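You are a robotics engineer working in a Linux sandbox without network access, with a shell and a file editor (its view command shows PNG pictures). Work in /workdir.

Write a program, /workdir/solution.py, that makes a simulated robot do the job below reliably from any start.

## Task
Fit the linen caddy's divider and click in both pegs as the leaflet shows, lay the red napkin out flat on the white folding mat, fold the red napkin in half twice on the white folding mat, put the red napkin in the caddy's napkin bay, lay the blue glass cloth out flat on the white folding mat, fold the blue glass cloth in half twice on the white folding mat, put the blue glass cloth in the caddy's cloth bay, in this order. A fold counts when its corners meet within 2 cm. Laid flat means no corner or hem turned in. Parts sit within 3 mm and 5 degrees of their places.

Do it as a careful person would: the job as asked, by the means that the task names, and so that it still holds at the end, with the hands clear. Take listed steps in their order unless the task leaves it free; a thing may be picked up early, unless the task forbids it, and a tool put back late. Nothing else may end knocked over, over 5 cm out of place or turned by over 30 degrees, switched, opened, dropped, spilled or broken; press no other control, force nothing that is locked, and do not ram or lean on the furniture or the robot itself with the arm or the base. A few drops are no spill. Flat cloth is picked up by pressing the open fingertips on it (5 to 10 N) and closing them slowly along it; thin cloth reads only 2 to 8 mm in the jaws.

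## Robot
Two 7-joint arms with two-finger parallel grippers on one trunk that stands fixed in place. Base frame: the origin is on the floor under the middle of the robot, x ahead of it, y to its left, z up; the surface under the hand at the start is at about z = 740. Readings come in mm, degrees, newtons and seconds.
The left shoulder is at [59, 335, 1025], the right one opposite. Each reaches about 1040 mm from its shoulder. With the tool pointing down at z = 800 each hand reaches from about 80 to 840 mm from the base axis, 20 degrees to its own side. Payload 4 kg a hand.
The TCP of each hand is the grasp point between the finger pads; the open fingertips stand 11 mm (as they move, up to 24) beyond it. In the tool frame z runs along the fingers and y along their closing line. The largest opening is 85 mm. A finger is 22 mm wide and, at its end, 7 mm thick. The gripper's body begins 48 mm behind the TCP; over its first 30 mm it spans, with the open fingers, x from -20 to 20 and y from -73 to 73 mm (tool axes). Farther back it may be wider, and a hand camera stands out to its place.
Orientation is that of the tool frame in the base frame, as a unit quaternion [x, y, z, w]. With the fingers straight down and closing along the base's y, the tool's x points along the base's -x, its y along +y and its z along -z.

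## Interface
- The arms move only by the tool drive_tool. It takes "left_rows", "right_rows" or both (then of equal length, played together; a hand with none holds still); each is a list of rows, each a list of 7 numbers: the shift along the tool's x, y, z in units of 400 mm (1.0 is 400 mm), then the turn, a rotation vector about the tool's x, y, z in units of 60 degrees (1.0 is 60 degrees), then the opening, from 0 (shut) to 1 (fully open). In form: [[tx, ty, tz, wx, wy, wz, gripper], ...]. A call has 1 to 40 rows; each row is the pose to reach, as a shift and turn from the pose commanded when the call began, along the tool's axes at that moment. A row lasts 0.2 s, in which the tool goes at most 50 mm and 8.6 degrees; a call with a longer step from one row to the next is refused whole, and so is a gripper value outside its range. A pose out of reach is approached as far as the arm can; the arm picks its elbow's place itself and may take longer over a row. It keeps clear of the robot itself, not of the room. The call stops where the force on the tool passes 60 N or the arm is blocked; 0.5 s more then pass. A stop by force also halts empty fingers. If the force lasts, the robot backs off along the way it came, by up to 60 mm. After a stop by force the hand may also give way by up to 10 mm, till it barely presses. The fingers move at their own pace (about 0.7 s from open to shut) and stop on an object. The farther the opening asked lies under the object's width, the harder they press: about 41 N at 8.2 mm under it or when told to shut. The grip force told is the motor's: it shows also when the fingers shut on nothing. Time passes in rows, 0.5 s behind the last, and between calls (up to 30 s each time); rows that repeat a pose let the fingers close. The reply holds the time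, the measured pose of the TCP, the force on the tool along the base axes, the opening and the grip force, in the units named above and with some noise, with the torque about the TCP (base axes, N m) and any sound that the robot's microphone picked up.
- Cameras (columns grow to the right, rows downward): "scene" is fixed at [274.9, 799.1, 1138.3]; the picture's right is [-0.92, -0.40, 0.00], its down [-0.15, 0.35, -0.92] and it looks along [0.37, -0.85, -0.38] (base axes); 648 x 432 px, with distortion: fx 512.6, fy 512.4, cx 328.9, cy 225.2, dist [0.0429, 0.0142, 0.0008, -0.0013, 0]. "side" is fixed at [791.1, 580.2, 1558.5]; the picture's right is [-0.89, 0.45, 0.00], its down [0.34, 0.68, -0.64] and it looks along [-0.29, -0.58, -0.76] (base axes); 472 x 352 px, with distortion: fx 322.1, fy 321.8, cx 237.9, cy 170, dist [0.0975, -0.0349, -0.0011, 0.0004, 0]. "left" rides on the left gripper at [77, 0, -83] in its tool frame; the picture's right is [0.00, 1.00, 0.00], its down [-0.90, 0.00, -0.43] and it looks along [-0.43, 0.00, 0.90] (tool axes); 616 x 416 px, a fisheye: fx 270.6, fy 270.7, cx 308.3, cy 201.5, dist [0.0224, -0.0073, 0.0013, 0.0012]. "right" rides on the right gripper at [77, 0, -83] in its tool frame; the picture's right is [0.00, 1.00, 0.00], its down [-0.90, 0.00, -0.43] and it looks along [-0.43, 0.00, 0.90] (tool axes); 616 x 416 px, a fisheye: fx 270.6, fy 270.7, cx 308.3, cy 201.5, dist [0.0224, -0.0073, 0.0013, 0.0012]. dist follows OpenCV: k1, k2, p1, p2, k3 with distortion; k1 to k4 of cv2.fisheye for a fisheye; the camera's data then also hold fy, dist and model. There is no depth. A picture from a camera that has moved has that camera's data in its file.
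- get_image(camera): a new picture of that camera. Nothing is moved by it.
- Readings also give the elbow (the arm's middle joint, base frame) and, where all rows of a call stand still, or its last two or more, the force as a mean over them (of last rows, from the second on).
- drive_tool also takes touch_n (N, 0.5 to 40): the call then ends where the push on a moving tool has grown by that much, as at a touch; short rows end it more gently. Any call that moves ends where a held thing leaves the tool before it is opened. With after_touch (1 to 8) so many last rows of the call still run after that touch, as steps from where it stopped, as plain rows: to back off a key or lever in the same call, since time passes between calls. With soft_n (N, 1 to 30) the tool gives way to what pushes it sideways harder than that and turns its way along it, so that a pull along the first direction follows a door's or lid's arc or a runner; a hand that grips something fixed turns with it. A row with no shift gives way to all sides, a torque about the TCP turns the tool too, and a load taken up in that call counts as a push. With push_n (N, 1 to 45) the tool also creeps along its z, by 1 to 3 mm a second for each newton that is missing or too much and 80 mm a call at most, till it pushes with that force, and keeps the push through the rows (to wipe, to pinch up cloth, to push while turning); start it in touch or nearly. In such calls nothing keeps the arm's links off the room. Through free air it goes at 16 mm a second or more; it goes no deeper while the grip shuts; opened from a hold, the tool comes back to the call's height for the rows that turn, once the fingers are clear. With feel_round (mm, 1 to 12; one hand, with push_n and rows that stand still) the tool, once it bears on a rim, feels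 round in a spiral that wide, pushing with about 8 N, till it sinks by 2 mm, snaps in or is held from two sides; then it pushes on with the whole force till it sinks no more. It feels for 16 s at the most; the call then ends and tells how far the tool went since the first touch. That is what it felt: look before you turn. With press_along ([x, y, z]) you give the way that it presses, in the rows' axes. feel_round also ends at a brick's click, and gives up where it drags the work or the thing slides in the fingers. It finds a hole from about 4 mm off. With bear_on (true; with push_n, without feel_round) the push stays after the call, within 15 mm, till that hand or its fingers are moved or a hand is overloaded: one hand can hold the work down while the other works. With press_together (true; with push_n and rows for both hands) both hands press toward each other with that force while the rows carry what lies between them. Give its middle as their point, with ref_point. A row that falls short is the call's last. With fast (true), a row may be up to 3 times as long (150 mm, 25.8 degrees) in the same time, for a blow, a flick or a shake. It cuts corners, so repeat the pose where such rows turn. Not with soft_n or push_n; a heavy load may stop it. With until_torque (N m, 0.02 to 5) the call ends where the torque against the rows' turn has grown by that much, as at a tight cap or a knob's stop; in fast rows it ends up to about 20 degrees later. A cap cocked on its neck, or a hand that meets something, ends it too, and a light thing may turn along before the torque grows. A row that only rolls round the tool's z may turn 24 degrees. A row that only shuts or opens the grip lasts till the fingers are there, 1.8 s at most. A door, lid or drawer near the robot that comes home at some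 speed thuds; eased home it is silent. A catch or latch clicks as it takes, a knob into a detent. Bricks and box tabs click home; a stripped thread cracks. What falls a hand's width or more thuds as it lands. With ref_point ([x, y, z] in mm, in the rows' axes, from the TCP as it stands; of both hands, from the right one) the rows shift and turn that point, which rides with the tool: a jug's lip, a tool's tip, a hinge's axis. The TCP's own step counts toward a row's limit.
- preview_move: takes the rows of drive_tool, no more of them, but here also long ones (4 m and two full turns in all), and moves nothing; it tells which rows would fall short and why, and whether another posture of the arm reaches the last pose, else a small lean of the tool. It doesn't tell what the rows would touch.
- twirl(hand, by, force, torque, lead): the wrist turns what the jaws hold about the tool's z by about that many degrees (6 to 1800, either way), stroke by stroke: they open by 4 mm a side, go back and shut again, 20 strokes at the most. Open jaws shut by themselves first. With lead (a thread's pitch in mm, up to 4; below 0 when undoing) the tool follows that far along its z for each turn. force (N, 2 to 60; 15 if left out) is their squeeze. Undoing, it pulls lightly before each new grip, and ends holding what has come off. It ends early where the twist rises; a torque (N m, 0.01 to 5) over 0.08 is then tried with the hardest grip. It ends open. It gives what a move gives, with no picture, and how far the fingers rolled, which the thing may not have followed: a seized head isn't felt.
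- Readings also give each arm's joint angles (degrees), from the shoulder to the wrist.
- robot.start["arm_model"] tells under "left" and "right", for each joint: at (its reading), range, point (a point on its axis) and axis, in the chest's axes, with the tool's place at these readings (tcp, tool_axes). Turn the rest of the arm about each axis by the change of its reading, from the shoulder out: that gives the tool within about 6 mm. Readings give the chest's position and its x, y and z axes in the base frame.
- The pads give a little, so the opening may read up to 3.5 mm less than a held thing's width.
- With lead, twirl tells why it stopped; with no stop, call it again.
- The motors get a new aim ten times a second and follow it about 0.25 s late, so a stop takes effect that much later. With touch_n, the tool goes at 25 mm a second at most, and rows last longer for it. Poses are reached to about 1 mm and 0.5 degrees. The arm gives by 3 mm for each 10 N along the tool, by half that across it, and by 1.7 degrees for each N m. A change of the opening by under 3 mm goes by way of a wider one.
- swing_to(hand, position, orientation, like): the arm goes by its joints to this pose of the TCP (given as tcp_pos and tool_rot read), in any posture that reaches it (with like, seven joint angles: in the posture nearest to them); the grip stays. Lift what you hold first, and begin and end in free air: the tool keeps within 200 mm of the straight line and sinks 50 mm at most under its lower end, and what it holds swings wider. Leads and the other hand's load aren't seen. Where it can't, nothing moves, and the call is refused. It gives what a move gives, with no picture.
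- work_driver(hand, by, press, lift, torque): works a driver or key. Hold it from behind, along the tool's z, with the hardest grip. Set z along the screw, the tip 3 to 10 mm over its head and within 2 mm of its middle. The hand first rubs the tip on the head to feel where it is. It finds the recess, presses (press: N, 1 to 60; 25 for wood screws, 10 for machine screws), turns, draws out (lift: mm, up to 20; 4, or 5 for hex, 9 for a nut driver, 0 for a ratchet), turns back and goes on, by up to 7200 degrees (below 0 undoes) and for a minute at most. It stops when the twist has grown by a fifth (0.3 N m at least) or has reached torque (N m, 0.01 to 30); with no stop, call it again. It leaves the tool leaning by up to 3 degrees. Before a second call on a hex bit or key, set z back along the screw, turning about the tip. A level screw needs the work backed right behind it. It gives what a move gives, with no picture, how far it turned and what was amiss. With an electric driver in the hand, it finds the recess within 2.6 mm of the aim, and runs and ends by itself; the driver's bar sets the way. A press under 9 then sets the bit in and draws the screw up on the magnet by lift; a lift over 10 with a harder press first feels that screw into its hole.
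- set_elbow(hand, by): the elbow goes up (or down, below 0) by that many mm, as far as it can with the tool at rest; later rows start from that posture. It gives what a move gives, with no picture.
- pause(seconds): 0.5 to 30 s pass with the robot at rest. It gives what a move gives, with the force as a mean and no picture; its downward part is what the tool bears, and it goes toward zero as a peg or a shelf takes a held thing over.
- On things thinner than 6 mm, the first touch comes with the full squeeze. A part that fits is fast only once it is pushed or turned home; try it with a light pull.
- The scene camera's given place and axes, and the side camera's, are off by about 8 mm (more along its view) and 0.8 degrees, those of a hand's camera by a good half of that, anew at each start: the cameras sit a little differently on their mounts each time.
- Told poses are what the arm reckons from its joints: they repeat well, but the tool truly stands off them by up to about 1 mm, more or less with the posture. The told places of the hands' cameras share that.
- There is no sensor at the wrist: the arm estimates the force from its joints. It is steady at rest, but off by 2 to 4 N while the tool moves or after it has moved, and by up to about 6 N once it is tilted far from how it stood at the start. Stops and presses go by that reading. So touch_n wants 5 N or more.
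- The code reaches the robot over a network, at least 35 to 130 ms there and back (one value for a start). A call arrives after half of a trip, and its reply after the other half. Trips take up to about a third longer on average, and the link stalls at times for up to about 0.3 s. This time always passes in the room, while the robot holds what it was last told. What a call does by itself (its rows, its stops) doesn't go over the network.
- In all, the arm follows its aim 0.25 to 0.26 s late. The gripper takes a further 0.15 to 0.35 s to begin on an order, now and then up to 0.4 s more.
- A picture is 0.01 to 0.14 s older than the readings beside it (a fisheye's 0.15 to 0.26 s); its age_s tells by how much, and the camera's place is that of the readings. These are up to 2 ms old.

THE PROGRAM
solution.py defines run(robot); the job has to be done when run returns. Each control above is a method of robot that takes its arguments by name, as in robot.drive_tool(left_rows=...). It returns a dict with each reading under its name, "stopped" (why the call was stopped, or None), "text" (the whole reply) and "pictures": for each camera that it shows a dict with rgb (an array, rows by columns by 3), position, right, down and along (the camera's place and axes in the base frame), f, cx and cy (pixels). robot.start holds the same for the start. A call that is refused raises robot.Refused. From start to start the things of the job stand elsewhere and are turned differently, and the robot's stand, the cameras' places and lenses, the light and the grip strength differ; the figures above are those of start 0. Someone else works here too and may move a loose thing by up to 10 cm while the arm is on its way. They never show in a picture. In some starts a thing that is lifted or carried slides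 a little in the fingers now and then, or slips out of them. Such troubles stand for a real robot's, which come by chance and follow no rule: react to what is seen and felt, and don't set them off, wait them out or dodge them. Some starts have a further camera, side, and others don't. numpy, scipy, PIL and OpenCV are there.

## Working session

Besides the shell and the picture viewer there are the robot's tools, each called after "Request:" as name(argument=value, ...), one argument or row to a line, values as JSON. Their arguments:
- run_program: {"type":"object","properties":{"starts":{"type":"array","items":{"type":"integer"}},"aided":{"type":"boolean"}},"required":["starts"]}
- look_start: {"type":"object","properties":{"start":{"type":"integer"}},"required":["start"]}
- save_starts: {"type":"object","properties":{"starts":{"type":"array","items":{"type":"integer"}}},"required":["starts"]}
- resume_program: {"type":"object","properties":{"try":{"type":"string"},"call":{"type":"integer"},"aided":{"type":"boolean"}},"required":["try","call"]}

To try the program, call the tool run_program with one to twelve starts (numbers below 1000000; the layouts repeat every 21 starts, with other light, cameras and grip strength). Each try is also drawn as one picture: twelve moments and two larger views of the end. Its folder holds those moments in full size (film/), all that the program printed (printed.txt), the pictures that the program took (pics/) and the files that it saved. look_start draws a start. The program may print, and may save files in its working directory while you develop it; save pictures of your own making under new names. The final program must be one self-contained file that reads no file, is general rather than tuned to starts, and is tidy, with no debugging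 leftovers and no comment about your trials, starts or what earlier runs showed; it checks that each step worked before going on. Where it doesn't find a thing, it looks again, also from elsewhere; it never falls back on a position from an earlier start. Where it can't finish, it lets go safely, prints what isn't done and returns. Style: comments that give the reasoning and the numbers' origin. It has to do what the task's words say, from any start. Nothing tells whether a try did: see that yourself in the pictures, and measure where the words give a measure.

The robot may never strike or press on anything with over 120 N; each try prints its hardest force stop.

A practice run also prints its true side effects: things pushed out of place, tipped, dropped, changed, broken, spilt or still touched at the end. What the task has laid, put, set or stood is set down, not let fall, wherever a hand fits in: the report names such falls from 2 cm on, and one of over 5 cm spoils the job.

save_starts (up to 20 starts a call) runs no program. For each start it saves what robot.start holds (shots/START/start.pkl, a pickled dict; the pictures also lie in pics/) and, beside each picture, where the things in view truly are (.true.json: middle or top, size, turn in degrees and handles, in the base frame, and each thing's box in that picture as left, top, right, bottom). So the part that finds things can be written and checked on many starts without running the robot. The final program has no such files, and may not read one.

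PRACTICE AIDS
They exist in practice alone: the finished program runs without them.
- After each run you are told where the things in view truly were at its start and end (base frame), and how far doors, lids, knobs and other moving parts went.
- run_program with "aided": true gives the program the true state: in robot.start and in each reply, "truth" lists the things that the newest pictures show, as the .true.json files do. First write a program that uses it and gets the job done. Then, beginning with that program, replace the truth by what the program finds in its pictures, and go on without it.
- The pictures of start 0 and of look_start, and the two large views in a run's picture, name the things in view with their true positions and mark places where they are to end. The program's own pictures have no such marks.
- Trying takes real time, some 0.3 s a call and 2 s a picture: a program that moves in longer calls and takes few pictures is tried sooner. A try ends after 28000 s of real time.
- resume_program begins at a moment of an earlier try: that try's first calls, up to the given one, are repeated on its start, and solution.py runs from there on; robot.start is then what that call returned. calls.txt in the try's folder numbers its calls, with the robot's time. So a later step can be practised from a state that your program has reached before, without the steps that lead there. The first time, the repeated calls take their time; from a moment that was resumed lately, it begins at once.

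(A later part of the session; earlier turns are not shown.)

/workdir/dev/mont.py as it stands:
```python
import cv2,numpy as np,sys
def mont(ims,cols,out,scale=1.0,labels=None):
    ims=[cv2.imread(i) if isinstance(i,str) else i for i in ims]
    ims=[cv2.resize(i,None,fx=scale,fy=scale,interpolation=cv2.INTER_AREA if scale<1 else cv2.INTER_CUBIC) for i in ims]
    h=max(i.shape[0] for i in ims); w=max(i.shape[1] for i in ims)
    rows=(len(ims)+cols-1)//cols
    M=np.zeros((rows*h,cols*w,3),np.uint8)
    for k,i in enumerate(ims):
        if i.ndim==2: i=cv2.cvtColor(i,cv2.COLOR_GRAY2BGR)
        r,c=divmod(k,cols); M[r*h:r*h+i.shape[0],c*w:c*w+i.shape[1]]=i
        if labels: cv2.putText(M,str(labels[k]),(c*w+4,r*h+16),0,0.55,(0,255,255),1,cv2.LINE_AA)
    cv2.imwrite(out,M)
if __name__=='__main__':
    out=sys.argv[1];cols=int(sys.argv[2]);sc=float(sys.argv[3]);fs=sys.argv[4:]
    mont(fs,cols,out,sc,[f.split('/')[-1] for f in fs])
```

View /workdir/view/a.png

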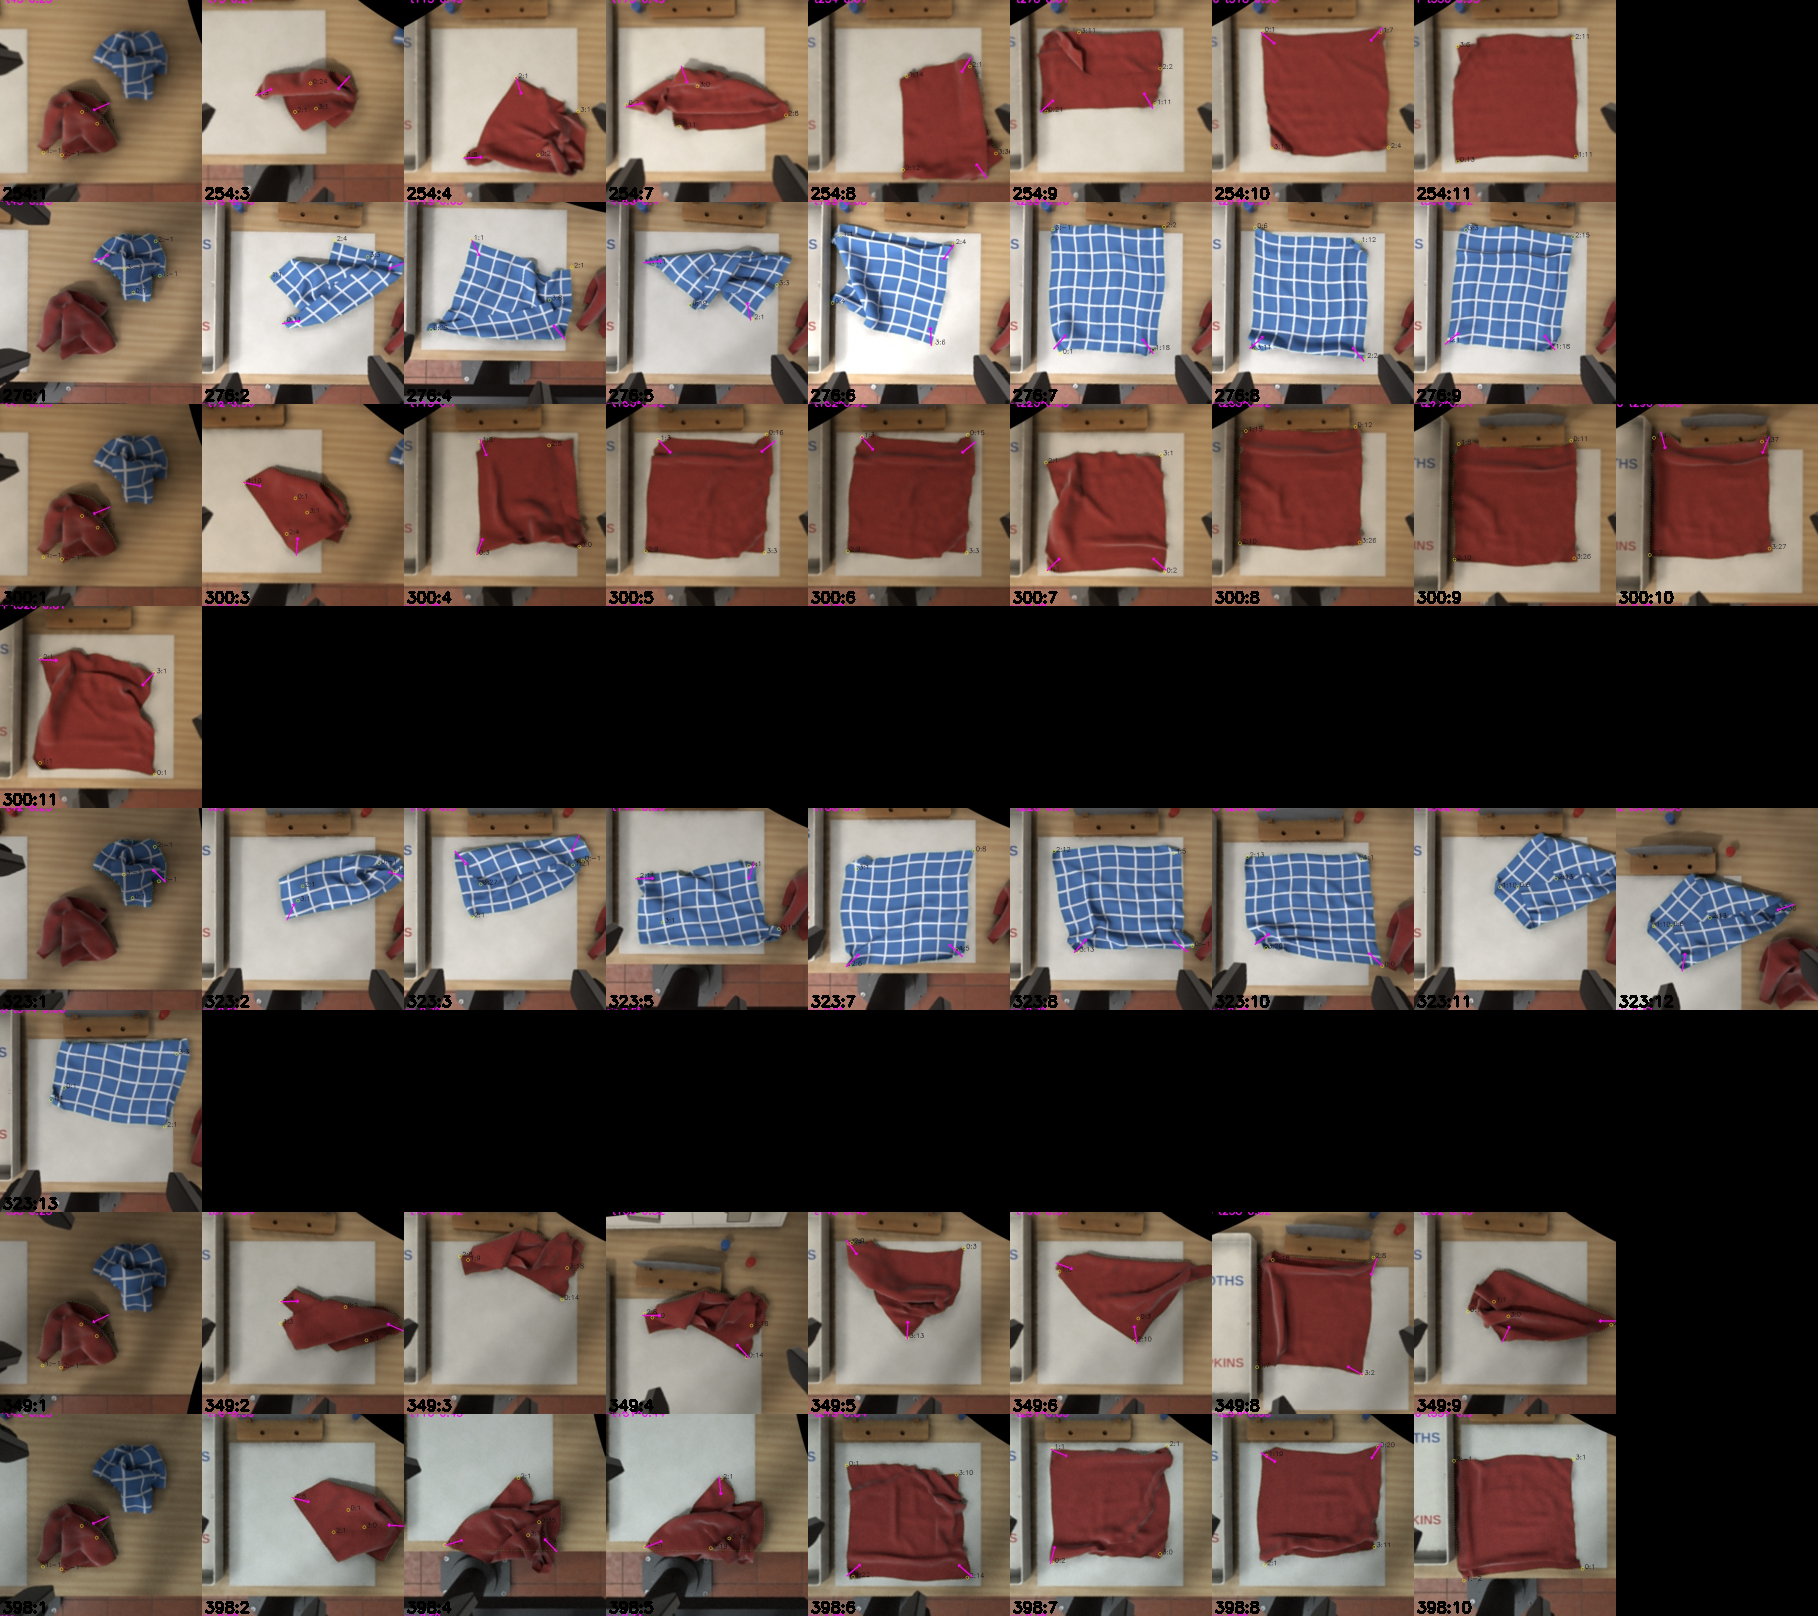

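```bash
cd /workdir; grep -v "^   q\|^mount\|^mat\|^sockets" runs/035_start300/log.txt | cut -c1-200 | sed -n 1,75p; python3 dev/mont.py view/a.png 4 0.9 runs/035_start300/look0{4,5,7,8}.jpg runs/035_start276/look0{6,7,8,9}.jpg runs/035_start398/look{06,07,08,10}.jpg
```

```text
empty {'left': 0.0, 'right': 0.0}
red {'short': 2, 'along1': 50, 'along2': [40, -1], 'along3': 0, 'drag_x': -30, 'until': 330}
LOOK 1 red area 0.25 box [161.6 185.6] whole True
  TRUTH  t=41 [[-26, -306, -1], [-124, -214, -1], [-129, -258, -1], [-54, -343, -1]] open 0.25 top 71 d [134, 44, 113, 46, 113, 146]
 MOVE drag [0.8] [(3, 53)]
  pinched {'r': (3.2, 0, 8)} None  r:c3[-34, -8, -4]
LOOK 2 red area 0.35 box [243.6 173.8] whole False
  TRUTH  t=69 [[8, -113, 1], [45, 7, 10], [-76, -92, 4], [-25, -141, 1]] open 0.36 top 37 d [126, 157, 70, 44, 87, 165]
LOOK 3 red area 0.36 box [243.9 171.3] whole True
  TRUTH  t=72 [[8, -113, 1], [45, 7, 10], [-76, -92, 4], [-25, -141, 1]] open 0.36 top 37 d [126, 157, 70, 44, 87, 165]
 MOVE pair 0.54 [0.95, 0.35] [(1, 0), (2, 52)]
  pinched {'l': (1.9, 0, 8), 'r': (1.9, 4, 8)} None  l:c1[-6, 0, 12] r:c2[-24, -11, -2]
 164:0.0 173:1.7 183:4.7  TRUTH hanging span 175 t=90 [[-15, 97, 58], [0, 88, 335], [-6, -46, 301], [22, -143, 51]] open 0.11 top 343 d [277, 139, 269, 244, 282, 367]
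  lays [(0, 45.0), (180, 64.0)] flip to 1.0
  TRUTH down  l:c1[-6, 0, 11] r:c2[-17, 38, -19] t=98 [[-119, 65, 2], [129, 53, 27], [110, -81, 10], [-99, -178, 0]] open 0.65 top 38 d [250, 137, 231, 244, 273, 327]
LOOK 4 red area 0.72 box [275.1 263.9] whole True
  TRUTH  t=113 [[-118, 65, 3], [150, 57, 8], [141, -106, 8], [-99, -178, 0]] open 0.7 top 36 d [269, 164, 251, 244, 311, 343]
 MOVE pair 0.79 [0.93, 0.95] [(1, 1), (0, 2)]
  pinched {'l': (1.9, 8, 7), 'r': (1.9, -8, 5)} None  l:c1[0, 1, 15] r:c0[-2, 1, 0]
 215:0.0 224:0.9 233:3.3  TRUTH hanging span 227 t=133 [[0, -115, 326], [0, 122, 333], [7, 142, 52], [-16, -135, 58]] open 0.08 top 333 d [238, 281, 279, 269, 376, 377]
  lays [(0, 11.0), (180, 64.0)] flip to 1.0
  TRUTH down  l:c1[4, 0, 16] r:c0[-3, 1, 0] t=141 [[131, -109, 12], [131, 121, 24], [-110, 144, 8], [-114, -138, 3]] open 0.86 top 24 d [231, 243, 283, 247, 350, 358]
LOOK 5 red area 0.93 box [300.1 300.6] whole True
  TRUTH  t=156 [[167, -143, 16], [154, 114, 3], [-110, 144, 9], [-114, -138, 3]] open 0.92 top 18 d [258, 266, 283, 282, 400, 369]
  flat? gaps [ 1.9  2.5 14.2  0.8] waves 24 short 41 area 0.93
 MOVE pair 1.00 [0.95, 0.95] [(1, 5), (0, 24)]
  pinched {'l': (18.9, -4, 0), 'r': (17.3, 0, 2)} stopped in row 9 (left hand): the held thing left the tool; the commanded pose is now the measured one  l:c1[1, 11, -2] r:c0[-26, -11, 12]
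 233:0.0Laying out the red cloth: the cloth slid from the fingers.
LOOK 6 red area 0.94 box [300.1 296.7] whole True
  TRUTH  t=182 [[166, -141, 15], [161, 110, 3], [-110, 144, 9], [-114, -138, 3]] open 0.92 top 16 d [252, 274, 283, 281, 398, 371]
  flat? gaps [ 1.7  7.1 15.6  0.9] waves 24 short 38 area 0.94
 MOVE pair 0.99 [0.95, 0.95] [(1, 3), (0, 24)]
  pinched {'l': (1.6, 0, 6), 'r': (1.6, 0, 6)} None  l:c1[4, 18, 12] r:c0[-15, 0, 9]
 224:0.0 235:1.4 244:3.4  TRUTH hanging span 238 t=200 [[-2, -112, 336], [21, 114, 314], [0, 158, 62], [-16, -126, 64]] open 0.07 top 342 d [229, 256, 285, 272, 385, 349]
  lays [(0, 52.0), (180, 22.0)] flip to -1.0
  TRUTH down  l:c1[-2, 26, -5] r:c0[-16, -1, 11] t=208 [[-140, -120, 27], [-113, 94, 22], [100, 153, 1], [118, -120, 1]] open 0.82 top 35 d [216, 222, 274, 260, 365, 317]
LOOK 7 red area 0.89 box [287.2 289.1] whole True
  TRUTH  t=220 [[-160, -128, 2], [-156, 150, 1], [100, 153, 1], [118, -120, 1]] open 0.88 top 32 d [279, 257, 274, 279, 384, 386]
  flat? gaps [16.7  6.7  6.6  2.7] waves 26 short 23 area 0.89
 MOVE pair 0.70 [0.95, 0.95] [(1, 3), (0, 7)]
  pinched {'l': (1.9, -8, 6), 'r': (1.6, -8, 5)} None  l:c1[0, 0, -2] r:c0[-5, 0, -3]
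 238:0.0 245:2.8 252:5.0  TRUTH hanging span 244 t=235 [[0, -114, 324], [0, 122, 322], [-5, 162, 69], [-15, -123, 63]] open 0.07 top 347 d [237, 256, 286, 261, 376, 357]
  lays [(0, 16.0), (180, 61.0)] flip to 1.0
  TRUTH down  l:c1[-2, -1, -2] r:c0[-10, 1, -6] t=243 [[130, -114, 8], [125, 119, 4], [-90, 164, 10], [-110, -121, 5]] open 0.83 top 23 d [234, 220, 286, 241, 355, 337]
LOOK 8 red area 0.96 box [300.  292.9] whole True
  TRUTH  t=258 [[185, -102, 12], [175, 158, 15], [-91, 172, 10], [-89, -112, 26]] open 0.92 top 26 d [261, 267, 285, 275, 390, 379]
  flat? gaps [ 0.2  7.8 18.7  1.4] waves 15 short 11 area 0.96
 STROKE [ 185.5 -115.8] 7.844407119168675
 STROKE [191.6 176.5] 18.67230675111424
LOOK 9 red area 0.97 box [296.5 300.2] whole True
  TRUTH  t=277 [[190, -105, 11], [182, 162, 8], [-92, 172, 10], [-89, -112, 26]] open 0.94 top 26 d [268, 275, 285, 280, 396, 387]
  flat? gaps [ 1.6  2.1  4.6 23.3] waves 15 short 12 area 0.97
 STROKE [199.1 178.9] 23.30836189889352
LOOK 10 red area 0.92 box [292.1 296.2] whole True
  TRUTH  t=290 [[189, -77, 37], [198, 179, 9], [-80, 189, 7], [-65, -95, 27]] open 0.88 top 37 d [258, 279, 286, 255, 380, 381]
  flat? gaps [ 0.5  1.2 33.4  3.2] waves 26 short 24 area 0.92
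 MOVE pair 0.76 [0.95, 0.95] [(1, 20), (0, 17)]
  pinched {'l': (1.9, 4, 6), 'r': (1.9, -44, 5)} None  l:c1[19, 1, 11] r:c0[-26, -1, 11]
 252:0.0 257:4.9  TRUTH hanging span 249 t=307 [[-9, -131, 348], [0, 145, 324], [-13, 136, 55], [-25, -136, 72]] open 0.09 top 351 d [278, 269, 273, 276, 397, 379]
  lays [(0, 52.0), (180, 21.0)] flip to -1.0
  TRUTH down  l:c1[18, 0, 11] r:c0[-22, 6, 12] t=314 [[-140, -132, 35], [-111, 139, 18], [114, 141, 1], [80, -128, 1]] open 0.74 top 38 d [274, 226, 272, 223, 375, 330]
LOOK 11 red area 0.82 box [291.6 287.5] whole True
  TRUTH  t=328 [[-161, -129, 1], [-133, 143, 1], [114, 141, 1], [80, -128, 1]] open 0.81 top 34 d [274, 248, 272, 242, 386, 346]
 MOVE pair 0.42 [0.8, 0.54] [(2, 2), (3, 4)]
  pinched {'l': (7.0, 0, 7), 'r': (1.9, 0, 6)} None  l:c2[4, -3, 0] r:c3[-1, -12, -1]
 225:0.0 235:0.1 244:1.6 255:1.7 263:4.2  TRUTH hanging span 256 t=348 [[1, -160, 72], [6, 112, 84], [0, 130, 322], [14, -120, 316]] open 0.1 top 346 d [273, 238, 251, 247, 383, 328]
  lays [(0, 54.0), (180, 33.0)] flip to -1.0
  TRUTH down  l:c2[0, 0, 0] r:c3[-4, -12, -12] t=356 [[113, -147, 12], [85, 118, 17], [-126, 128, 12], [-121, -110, 11]] open 0.8 top 30 d [267, 212, 239, 237, 365, 308]
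SETBACK the red cloth won't lie flat
CHECKPOINT end t 363.2 real 714 cpu 15
```

View /workdir/view/a.png

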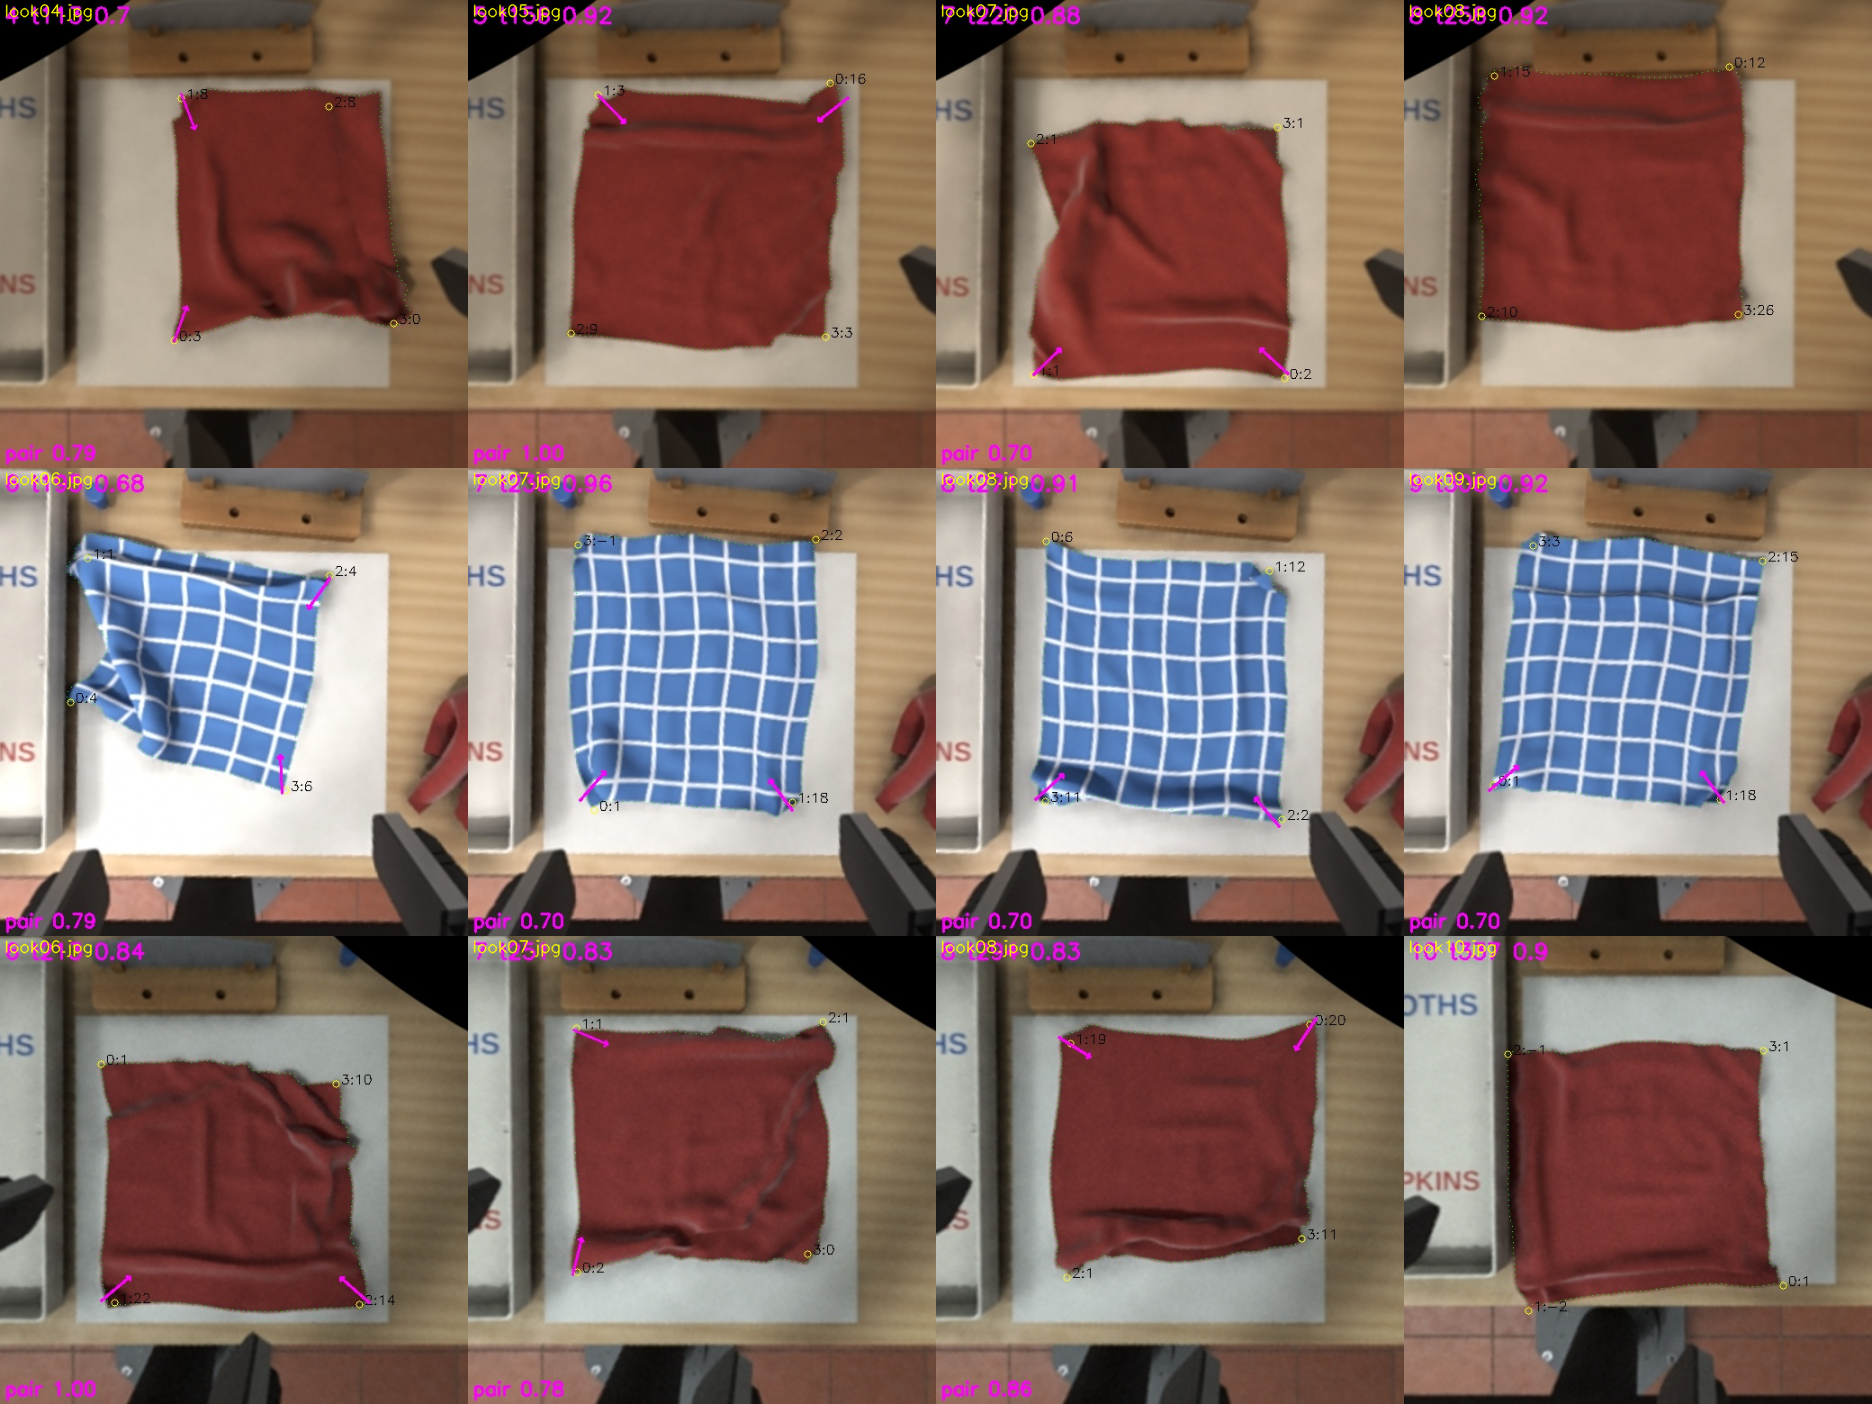

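```bash
cd /workdir; for s in 375 401 496; do echo == $s; sed -n '/CHECKPOINT flat/,$p' runs/035_start$s/log.txt | grep -v "^   q\|CHECKP\|^LOOK" | cut -c1-190; grep -B3 "CHECKPOINT flat" runs/035_start$s/log.txt | head -3| cut -c1-190; done; python3 dev/mont.py view/a.png 4 0.9 $(for s in 375 401 496; do ls runs/035_start$s/look*.jpg | tail -4; done); grep -A14 "^def curtain" src_v2/80_cloth.py
```

```text
== 375
  fold options [(69.0, 'lr', 0), (31.0, 'lr', -180)]
 MOVE fold [] [(1, 7), (2, 3)]
  pinched {'l': (2.0, 4, 6), 'r': (2.3, -16, 5)} None  l:c1[6, -1, 5] r:c2[5, -1, 6]
  TRUTH pinched t=166 [[-128, 169, 1], [125, 125, 7], [112, -131, 8], [-140, -130, 4]] open 0.95 top 17 d [257, 257, 253, 300, 385, 369]
  TRUTH over pitch [5, 24] t=170 [[-128, 169, 1], [-106, 124, 11], [-110, -104, 16], [-140, -129, 4]] open 0.48 top 25 d [51, 229, 40, 299, 275, 256]
  TRUTH released t=174 [[-128, 169, 1], [-108, 131, 13], [-128, -121, 12], [-140, -130, 4]] open 0.5 top 23 d [44, 253, 17, 300, 291, 264]
  TRUTH  t=183 [[-128, 169, 1], [-113, 134, 16], [-129, -121, 12], [-140, -130, 4]] open 0.5 top 23 d [40, 256, 16, 300, 291, 266]
ONCE t=183 sides [293, 137, 308, 138] ERR [((0, 1), [15, -35, 15]), ((3, 2), [11, 9, 8])] z [1, 16, 12, 4] top 23
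  fold options [(48.0, 'lr', 90), (23.0, 'rl', 90), (147.0, 'lr', -90), (204.0, 'rl', -90)]
 MOVE fold [] [(2, 34), (2, 109)]
  pinched {'r': (6.4, -28, 10), 'l': (6.7, 0, 7)} None  r:c2[18, 1, 35] l:c2[-102, -5, 26]
  TRUTH pinched t=200 [[-127, 169, 1], [-111, 135, 16], [-117, -97, 29], [-124, -122, 7]] open 0.45 top 29 d [40, 233, 34, 292, 268, 258]
  TRUTH over pitch [19, 21] t=205 [[-127, 169, 1], [-109, 136, 15], [-126, 132, 36], [-123, 101, 29]] open 0.26 top 36 d [40, 27, 31, 73, 50, 40]
  TRUTH released t=208 [[-127, 169, 1], [-112, 142, 13], [-129, 144, 11], [-131, 137, 20]] open 0.26 top 27 d [33, 17, 11, 37, 27, 20]
  TRUTH  t=220 [[-127, 169, 1], [-115, 145, 9], [-130, 144, 5], [-137, 141, 8]] open 0.27 top 24 d [28, 15, 8, 30, 25, 22]
  TRUTH  t=223 [[-127, 169, 1], [-115, 145, 9], [-130, 144, 5], [-137, 141, 8]] open 0.27 top 24 d [28, 15, 8, 30, 25, 22]
TWICE t=223 sides [156, 161, 142, 153] SPREAD xy 30 3d 31 [[0, 19], [12, -5], [-3, -6], [-10, -9]] z [1, 9, 5, 8] top 24
  stow options [(21.0, -38, 45), (10.0, -38, 135), (32.0, -38, -135), (34.0, -38, -45)]
 MOVE stow [] [(0, 9)]
  pinched {'l': (2.3, -16, 6)} None  l:c1[3, 1, 6]
  TRUTH pinched t=239 [[-126, 168, 1], [-98, 131, 11], [-103, 125, 4], [-114, 128, 8]] open 0.26 top 24 d [47, 10, 12, 42, 48, 16]
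  TRUTH above bay t=248 [[222, 92, 13], [225, 190, 248], [232, 195, 241], [239, 191, 252]] open 0.14 top 258 d [254, 11, 13, 259, 250, 14]
  TRUTH down t=252 [[220, 130, 59], [97, 318, 25], [104, 322, 19], [113, 319, 26]] open 0.28 top 61 d [227, 10, 11, 219, 227, 16]
  TRUTH  t=259 [[216, 130, 51], [87, 306, 12], [100, 325, 25], [101, 332, 31]] open 0.29 top 58 d [221, 26, 9, 233, 228, 35]
STOWED t=259 sides [159, 202, 142, 243] SPREAD xy 232 3d 233 [[90, -143], [-39, 33], [-26, 52], [-25, 59]] z [51, 12, 25, 31] top 58 in bay [ -70. -135.] [121.  67.]
LOOK 5 blue area 1.01 box [316.1 281.8] whole True
  TRUTH  t=153 [[-128, 169, 1], [144, 143, 6], [133, -154, 4], [-142, -128, 4]] open 0.98 top 14 d [274, 298, 277, 298, 416, 395]
  flat? gaps [0.7 0.7 6.5 0.9] waves 16 short 12 area 1.01
== 401
  fold options [(12.0, 'lr', 0), (63.0, 'lr', 180)]
 MOVE fold [] [(0, 56), (3, 46)]
  pinched {'l': (7.2, 0, 6), 'r': (4.0, 4, 5)} None  l:c0[-40, 21, 8] r:c3[35, 23, -2]
  TRUTH pinched t=190 [[-117, 139, 9], [132, 154, 17], [143, -145, 9], [-114, -135, 1]] open 0.9 top 20 d [250, 300, 258, 275, 386, 381]
  TRUTH over pitch [20, 20] t=194 [[83, 154, 19], [132, 154, 17], [143, -145, 9], [86, -127, 5]] open 0.49 top 23 d [49, 300, 59, 282, 306, 285]
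  TRUTH released t=198 [[82, 149, 24], [132, 154, 17], [143, -145, 9], [100, -133, 21]] open 0.49 top 24 d [50, 300, 46, 283, 301, 289]
  TRUTH  t=208 [[151, 155, 2], [136, 159, 10], [144, -145, 8], [152, -135, 21]] open 0.5 top 21 d [17, 305, 18, 291, 301, 295]
ONCE t=208 sides [134, 312, 128, 304] ERR [((0, 1), [-15, 4, 8]), ((3, 2), [-8, -10, -13])] z [2, 10, 8, 21] top 21
  fold options [(163.0, 'l', 90), (28.0, 'r', 90), (147.0, 'l', -90), (103.0, 'r', -90)]
 MOVE fold [] [(3, 9)]
  pinched {'r': (3.6, 21, 7)} None  r:c2[-8, 0, 10]
  TRUTH pinched t=218 [[151, 155, 2], [136, 159, 10], [126, -129, 13], [135, -116, 37]] open 0.49 top 37 d [17, 289, 28, 274, 286, 277]
  TRUTH over pitch [2] t=223 [[151, 159, 2], [137, 161, 6], [112, 139, 18], [130, 127, 40]] open 0.26 top 40 d [14, 35, 30, 53, 46, 48]
  TRUTH released t=226 [[150, 159, 2], [137, 160, 7], [118, 148, 12], [151, 151, 7]] open 0.26 top 40 d [13, 23, 33, 9, 35, 16]
  TRUTH  t=234 [[150, 159, 2], [137, 160, 7], [118, 148, 12], [151, 151, 7]] open 0.26 top 40 d [13, 23, 33, 9, 35, 16]
TWICE t=234 sides [146, 134, 162, 139] SPREAD xy 34 3d 35 [[11, 4], [-2, 6], [-21, -6], [12, -4]] z [2, 7, 12, 7] top 40
  stow options [(19.0, -83, 0), (4.0, -83, 90), (5.0, -83, -180), (28.0, -83, -90), (15.0, 178, 0), (0.0, 178, 90), (1.0, 178, -180), (25.0, 178, -90)]
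 MOVE stow [] [(3, 22)]
  pinched {'l': (6.5, 0, 7)} None  l:c3[19, 5, 3]
  TRUTH pinched t=250 [[114, 154, 17], [115, 155, 7], [111, 149, 7], [117, 148, 9]] open 0.24 top 41 d [10, 7, 6, 10, 11, 7]
  TRUTH above bay t=256 [[211, 207, 169], [132, 156, 16], [206, 206, 159], [203, 204, 162]] open 0.16 top 175 d [179, 168, 4, 11, 11, 169]
  TRUTH down t=259 [[212, 311, 29], [133, 157, 11], [207, 309, 19], [204, 307, 22]] open 0.2 top 75 d [174, 169, 4, 11, 11, 166]
  TRUTH  t=265 [[214, 320, 16], [133, 157, 11], [203, 325, 3], [208, 319, 13]] open 0.21 top 74 d [182, 182, 12, 6, 17, 178]
STOWED t=265 sides [230, 88, 243, 122] SPREAD xy 182 3d 182 [[24, 40], [-56, -123], [14, 45], [18, 39]] z [16, 11, 3, 13] top 74 in bay [ -63. -165.] [79. 41.]
LOOK 6 blue area 1.03 box [279.4 314.5] whole True
  TRUTH  t=179 [[-129, 157, 6], [132, 154, 17], [145, -144, 9], [-129, -147, 1]] open 0.99 top 17 d [262, 299, 275, 305, 408, 400]
  flat? gaps [1.3 1.7 3.  4.4] waves 11 short 2 area 1.03
== 496
  fold options [(12.0, 'lr', 0), (76.0, 'lr', 180)]
 MOVE fold [] [(2, 49), (1, 48)]
  pinched {'l': (6.4, -4, 6), 'r': (2.1, -16, 8)} None  l:c2[38, -20, 18] r:c1[-41, 1, 18]
  TRUTH pinched t=209 [[126, -169, 1], [-118, -137, 32], [-132, 141, 16], [133, 139, 1]] open 0.91 top 32 d [249, 279, 266, 309, 405, 375]
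  TRUTH over pitch [20, 24] t=214 [[126, -169, 1], [108, -149, 30], [105, 136, 14], [133, 139, 1]] open 0.48 top 36 d [39, 286, 31, 309, 306, 291]
  TRUTH released t=217 [[126, -169, 1], [101, -151, 3], [116, 134, 21], [133, 139, 1]] open 0.5 top 21 d [30, 286, 26, 309, 304, 292]
  TRUTH  t=227 [[126, -169, 1], [101, -151, 3], [134, 133, 20], [133, 139, 1]] open 0.5 top 20 d [30, 287, 19, 309, 303, 292]
ONCE t=227 sides [307, 138, 303, 128] ERR [((0, 1), [-25, 18, 2]), ((3, 2), [1, -6, 19])] z [1, 3, 20, 1] top 20
  fold options [(411.0, 'lr', 90), (43.0, 'rl', 90), (226.0, 'lr', -90), (119.0, 'rl', -90)]
 MOVE fold [] [(1, 22), (1, 94)]
  pinched {'r': (5.3, -24, 7), 'l': (7.6, -12, 7)} None  r:c1[7, 0, 2] l:c1[-75, 2, -16]
  TRUTH pinched t=243 [[105, -146, 18], [90, -131, 5], [145, 127, 11], [133, 139, 1]] open 0.47 top 20 d [24, 264, 19, 287, 276, 274]
  TRUTH over pitch [11, 2] t=249 [[114, 89, 28], [94, 104, 16], [147, 127, 10], [133, 139, 1]] open 0.26 top 28 d [27, 58, 20, 59, 53, 54]
  TRUTH released t=257 [[116, 99, 61], [95, 117, 46], [148, 127, 9], [133, 139, 1]] open 0.25 top 61 d [31, 65, 20, 74, 67, 62]
  TRUTH  t=269 [[86, 55, 12], [84, 94, 26], [151, 129, 4], [133, 139, 1]] open 0.23 top 39 d [41, 78, 20, 96, 98, 71]
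TWICE t=269 sides [170, 154, 87, 204] SPREAD xy 98 3d 99 [[-28, -49], [-30, -10], [38, 25], [20, 35]] z [12, 26, 4, 1] top 39
  stow options [(15.0, -123, 0), (17.0, -123, 90), (1.0, -123, 180), (25.0, -123, -90), (15.0, 169, 0), (0.0, 169, 90), (2.0, 169, 180), (25.0, 169, -90)]
 MOVE stow [] [(2, 38)]
  pinched {'l': (7.1, 0, 7)} None  l:c2[29, 13, -6]
  TRUTH pinched t=284 [[83, 51, 9], [90, 92, 25], [143, 126, 1], [133, 139, 1]] open 0.2 top 38 d [44, 67, 16, 101, 96, 68]
  TRUTH above bay t=289 [[64, 187, 167], [109, 187, 175], [158, 153, 201], [58, 123, 110]] open 0.11 top 230 d [45, 65, 138, 85, 105, 104]
  TRUTH down t=293 [[67, 276, 3], [132, 304, 3], [158, 310, 20], [59, 222, 9]] open 0.2 top 51 d [70, 31, 132, 54, 98, 109]
  TRUTH  t=299 [[67, 276, 3], [133, 304, 3], [155, 317, 28], [56, 224, 4]] open 0.24 top 50 d [71, 35, 137, 53, 100, 111]
STOWED t=299 sides [160, 202, 186, 166] SPREAD xy 136 3d 138 [[-36, -4], [30, 24], [52, 37], [-47, -56]] z [3, 3, 28, 4] top 50 in bay [ -84. -109.] [73. 76.]
LOOK 7 blue area 1.02 box [320.9 283.1] whole True
  TRUTH  t=198 [[126, -170, 1], [-139, -147, 18], [-140, 152, 1], [134, 139, 1]] open 1.0 top 18 d [267, 300, 275, 310, 419, 397]
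  flat? gaps [1.6 0.1 0.3 0.9] waves 13 short 1 area 1.02
def curtain(end, way, span, hang):
    """Courses that lay a curtain down along a way. The hem touches first, and from then on it is dragged."""
    courses = {}
    for hand in HANDS:
        outward = SIDE[hand] * np.cross(UP, way) * np.sign(way[0])
        side, last = np.sign(np.cross(way, outward)[2]), end + span / 2 * outward
        # A corner is let go along its diagonal and well pitched, else its tip keeps standing up.
        courses[hand] = [Station([last - back * way + rise * UP], way, 12, 0.1, 0, 28 * side) for back, rise in (
            (hang + 25, hang + 35), (hang + 20, hang + 8), (hang - 45, hang - 35), (75, 85))] + [
            Station([last - 25 * way + 32 * UP], turn(UP, 35 * side) @ way, 28, 0.25),
            release_station(last + 4 * UP, turn(UP, 45 * side) @ way, 28)]
    return courses


def spread(bench, grips, poses, size, odds):
```

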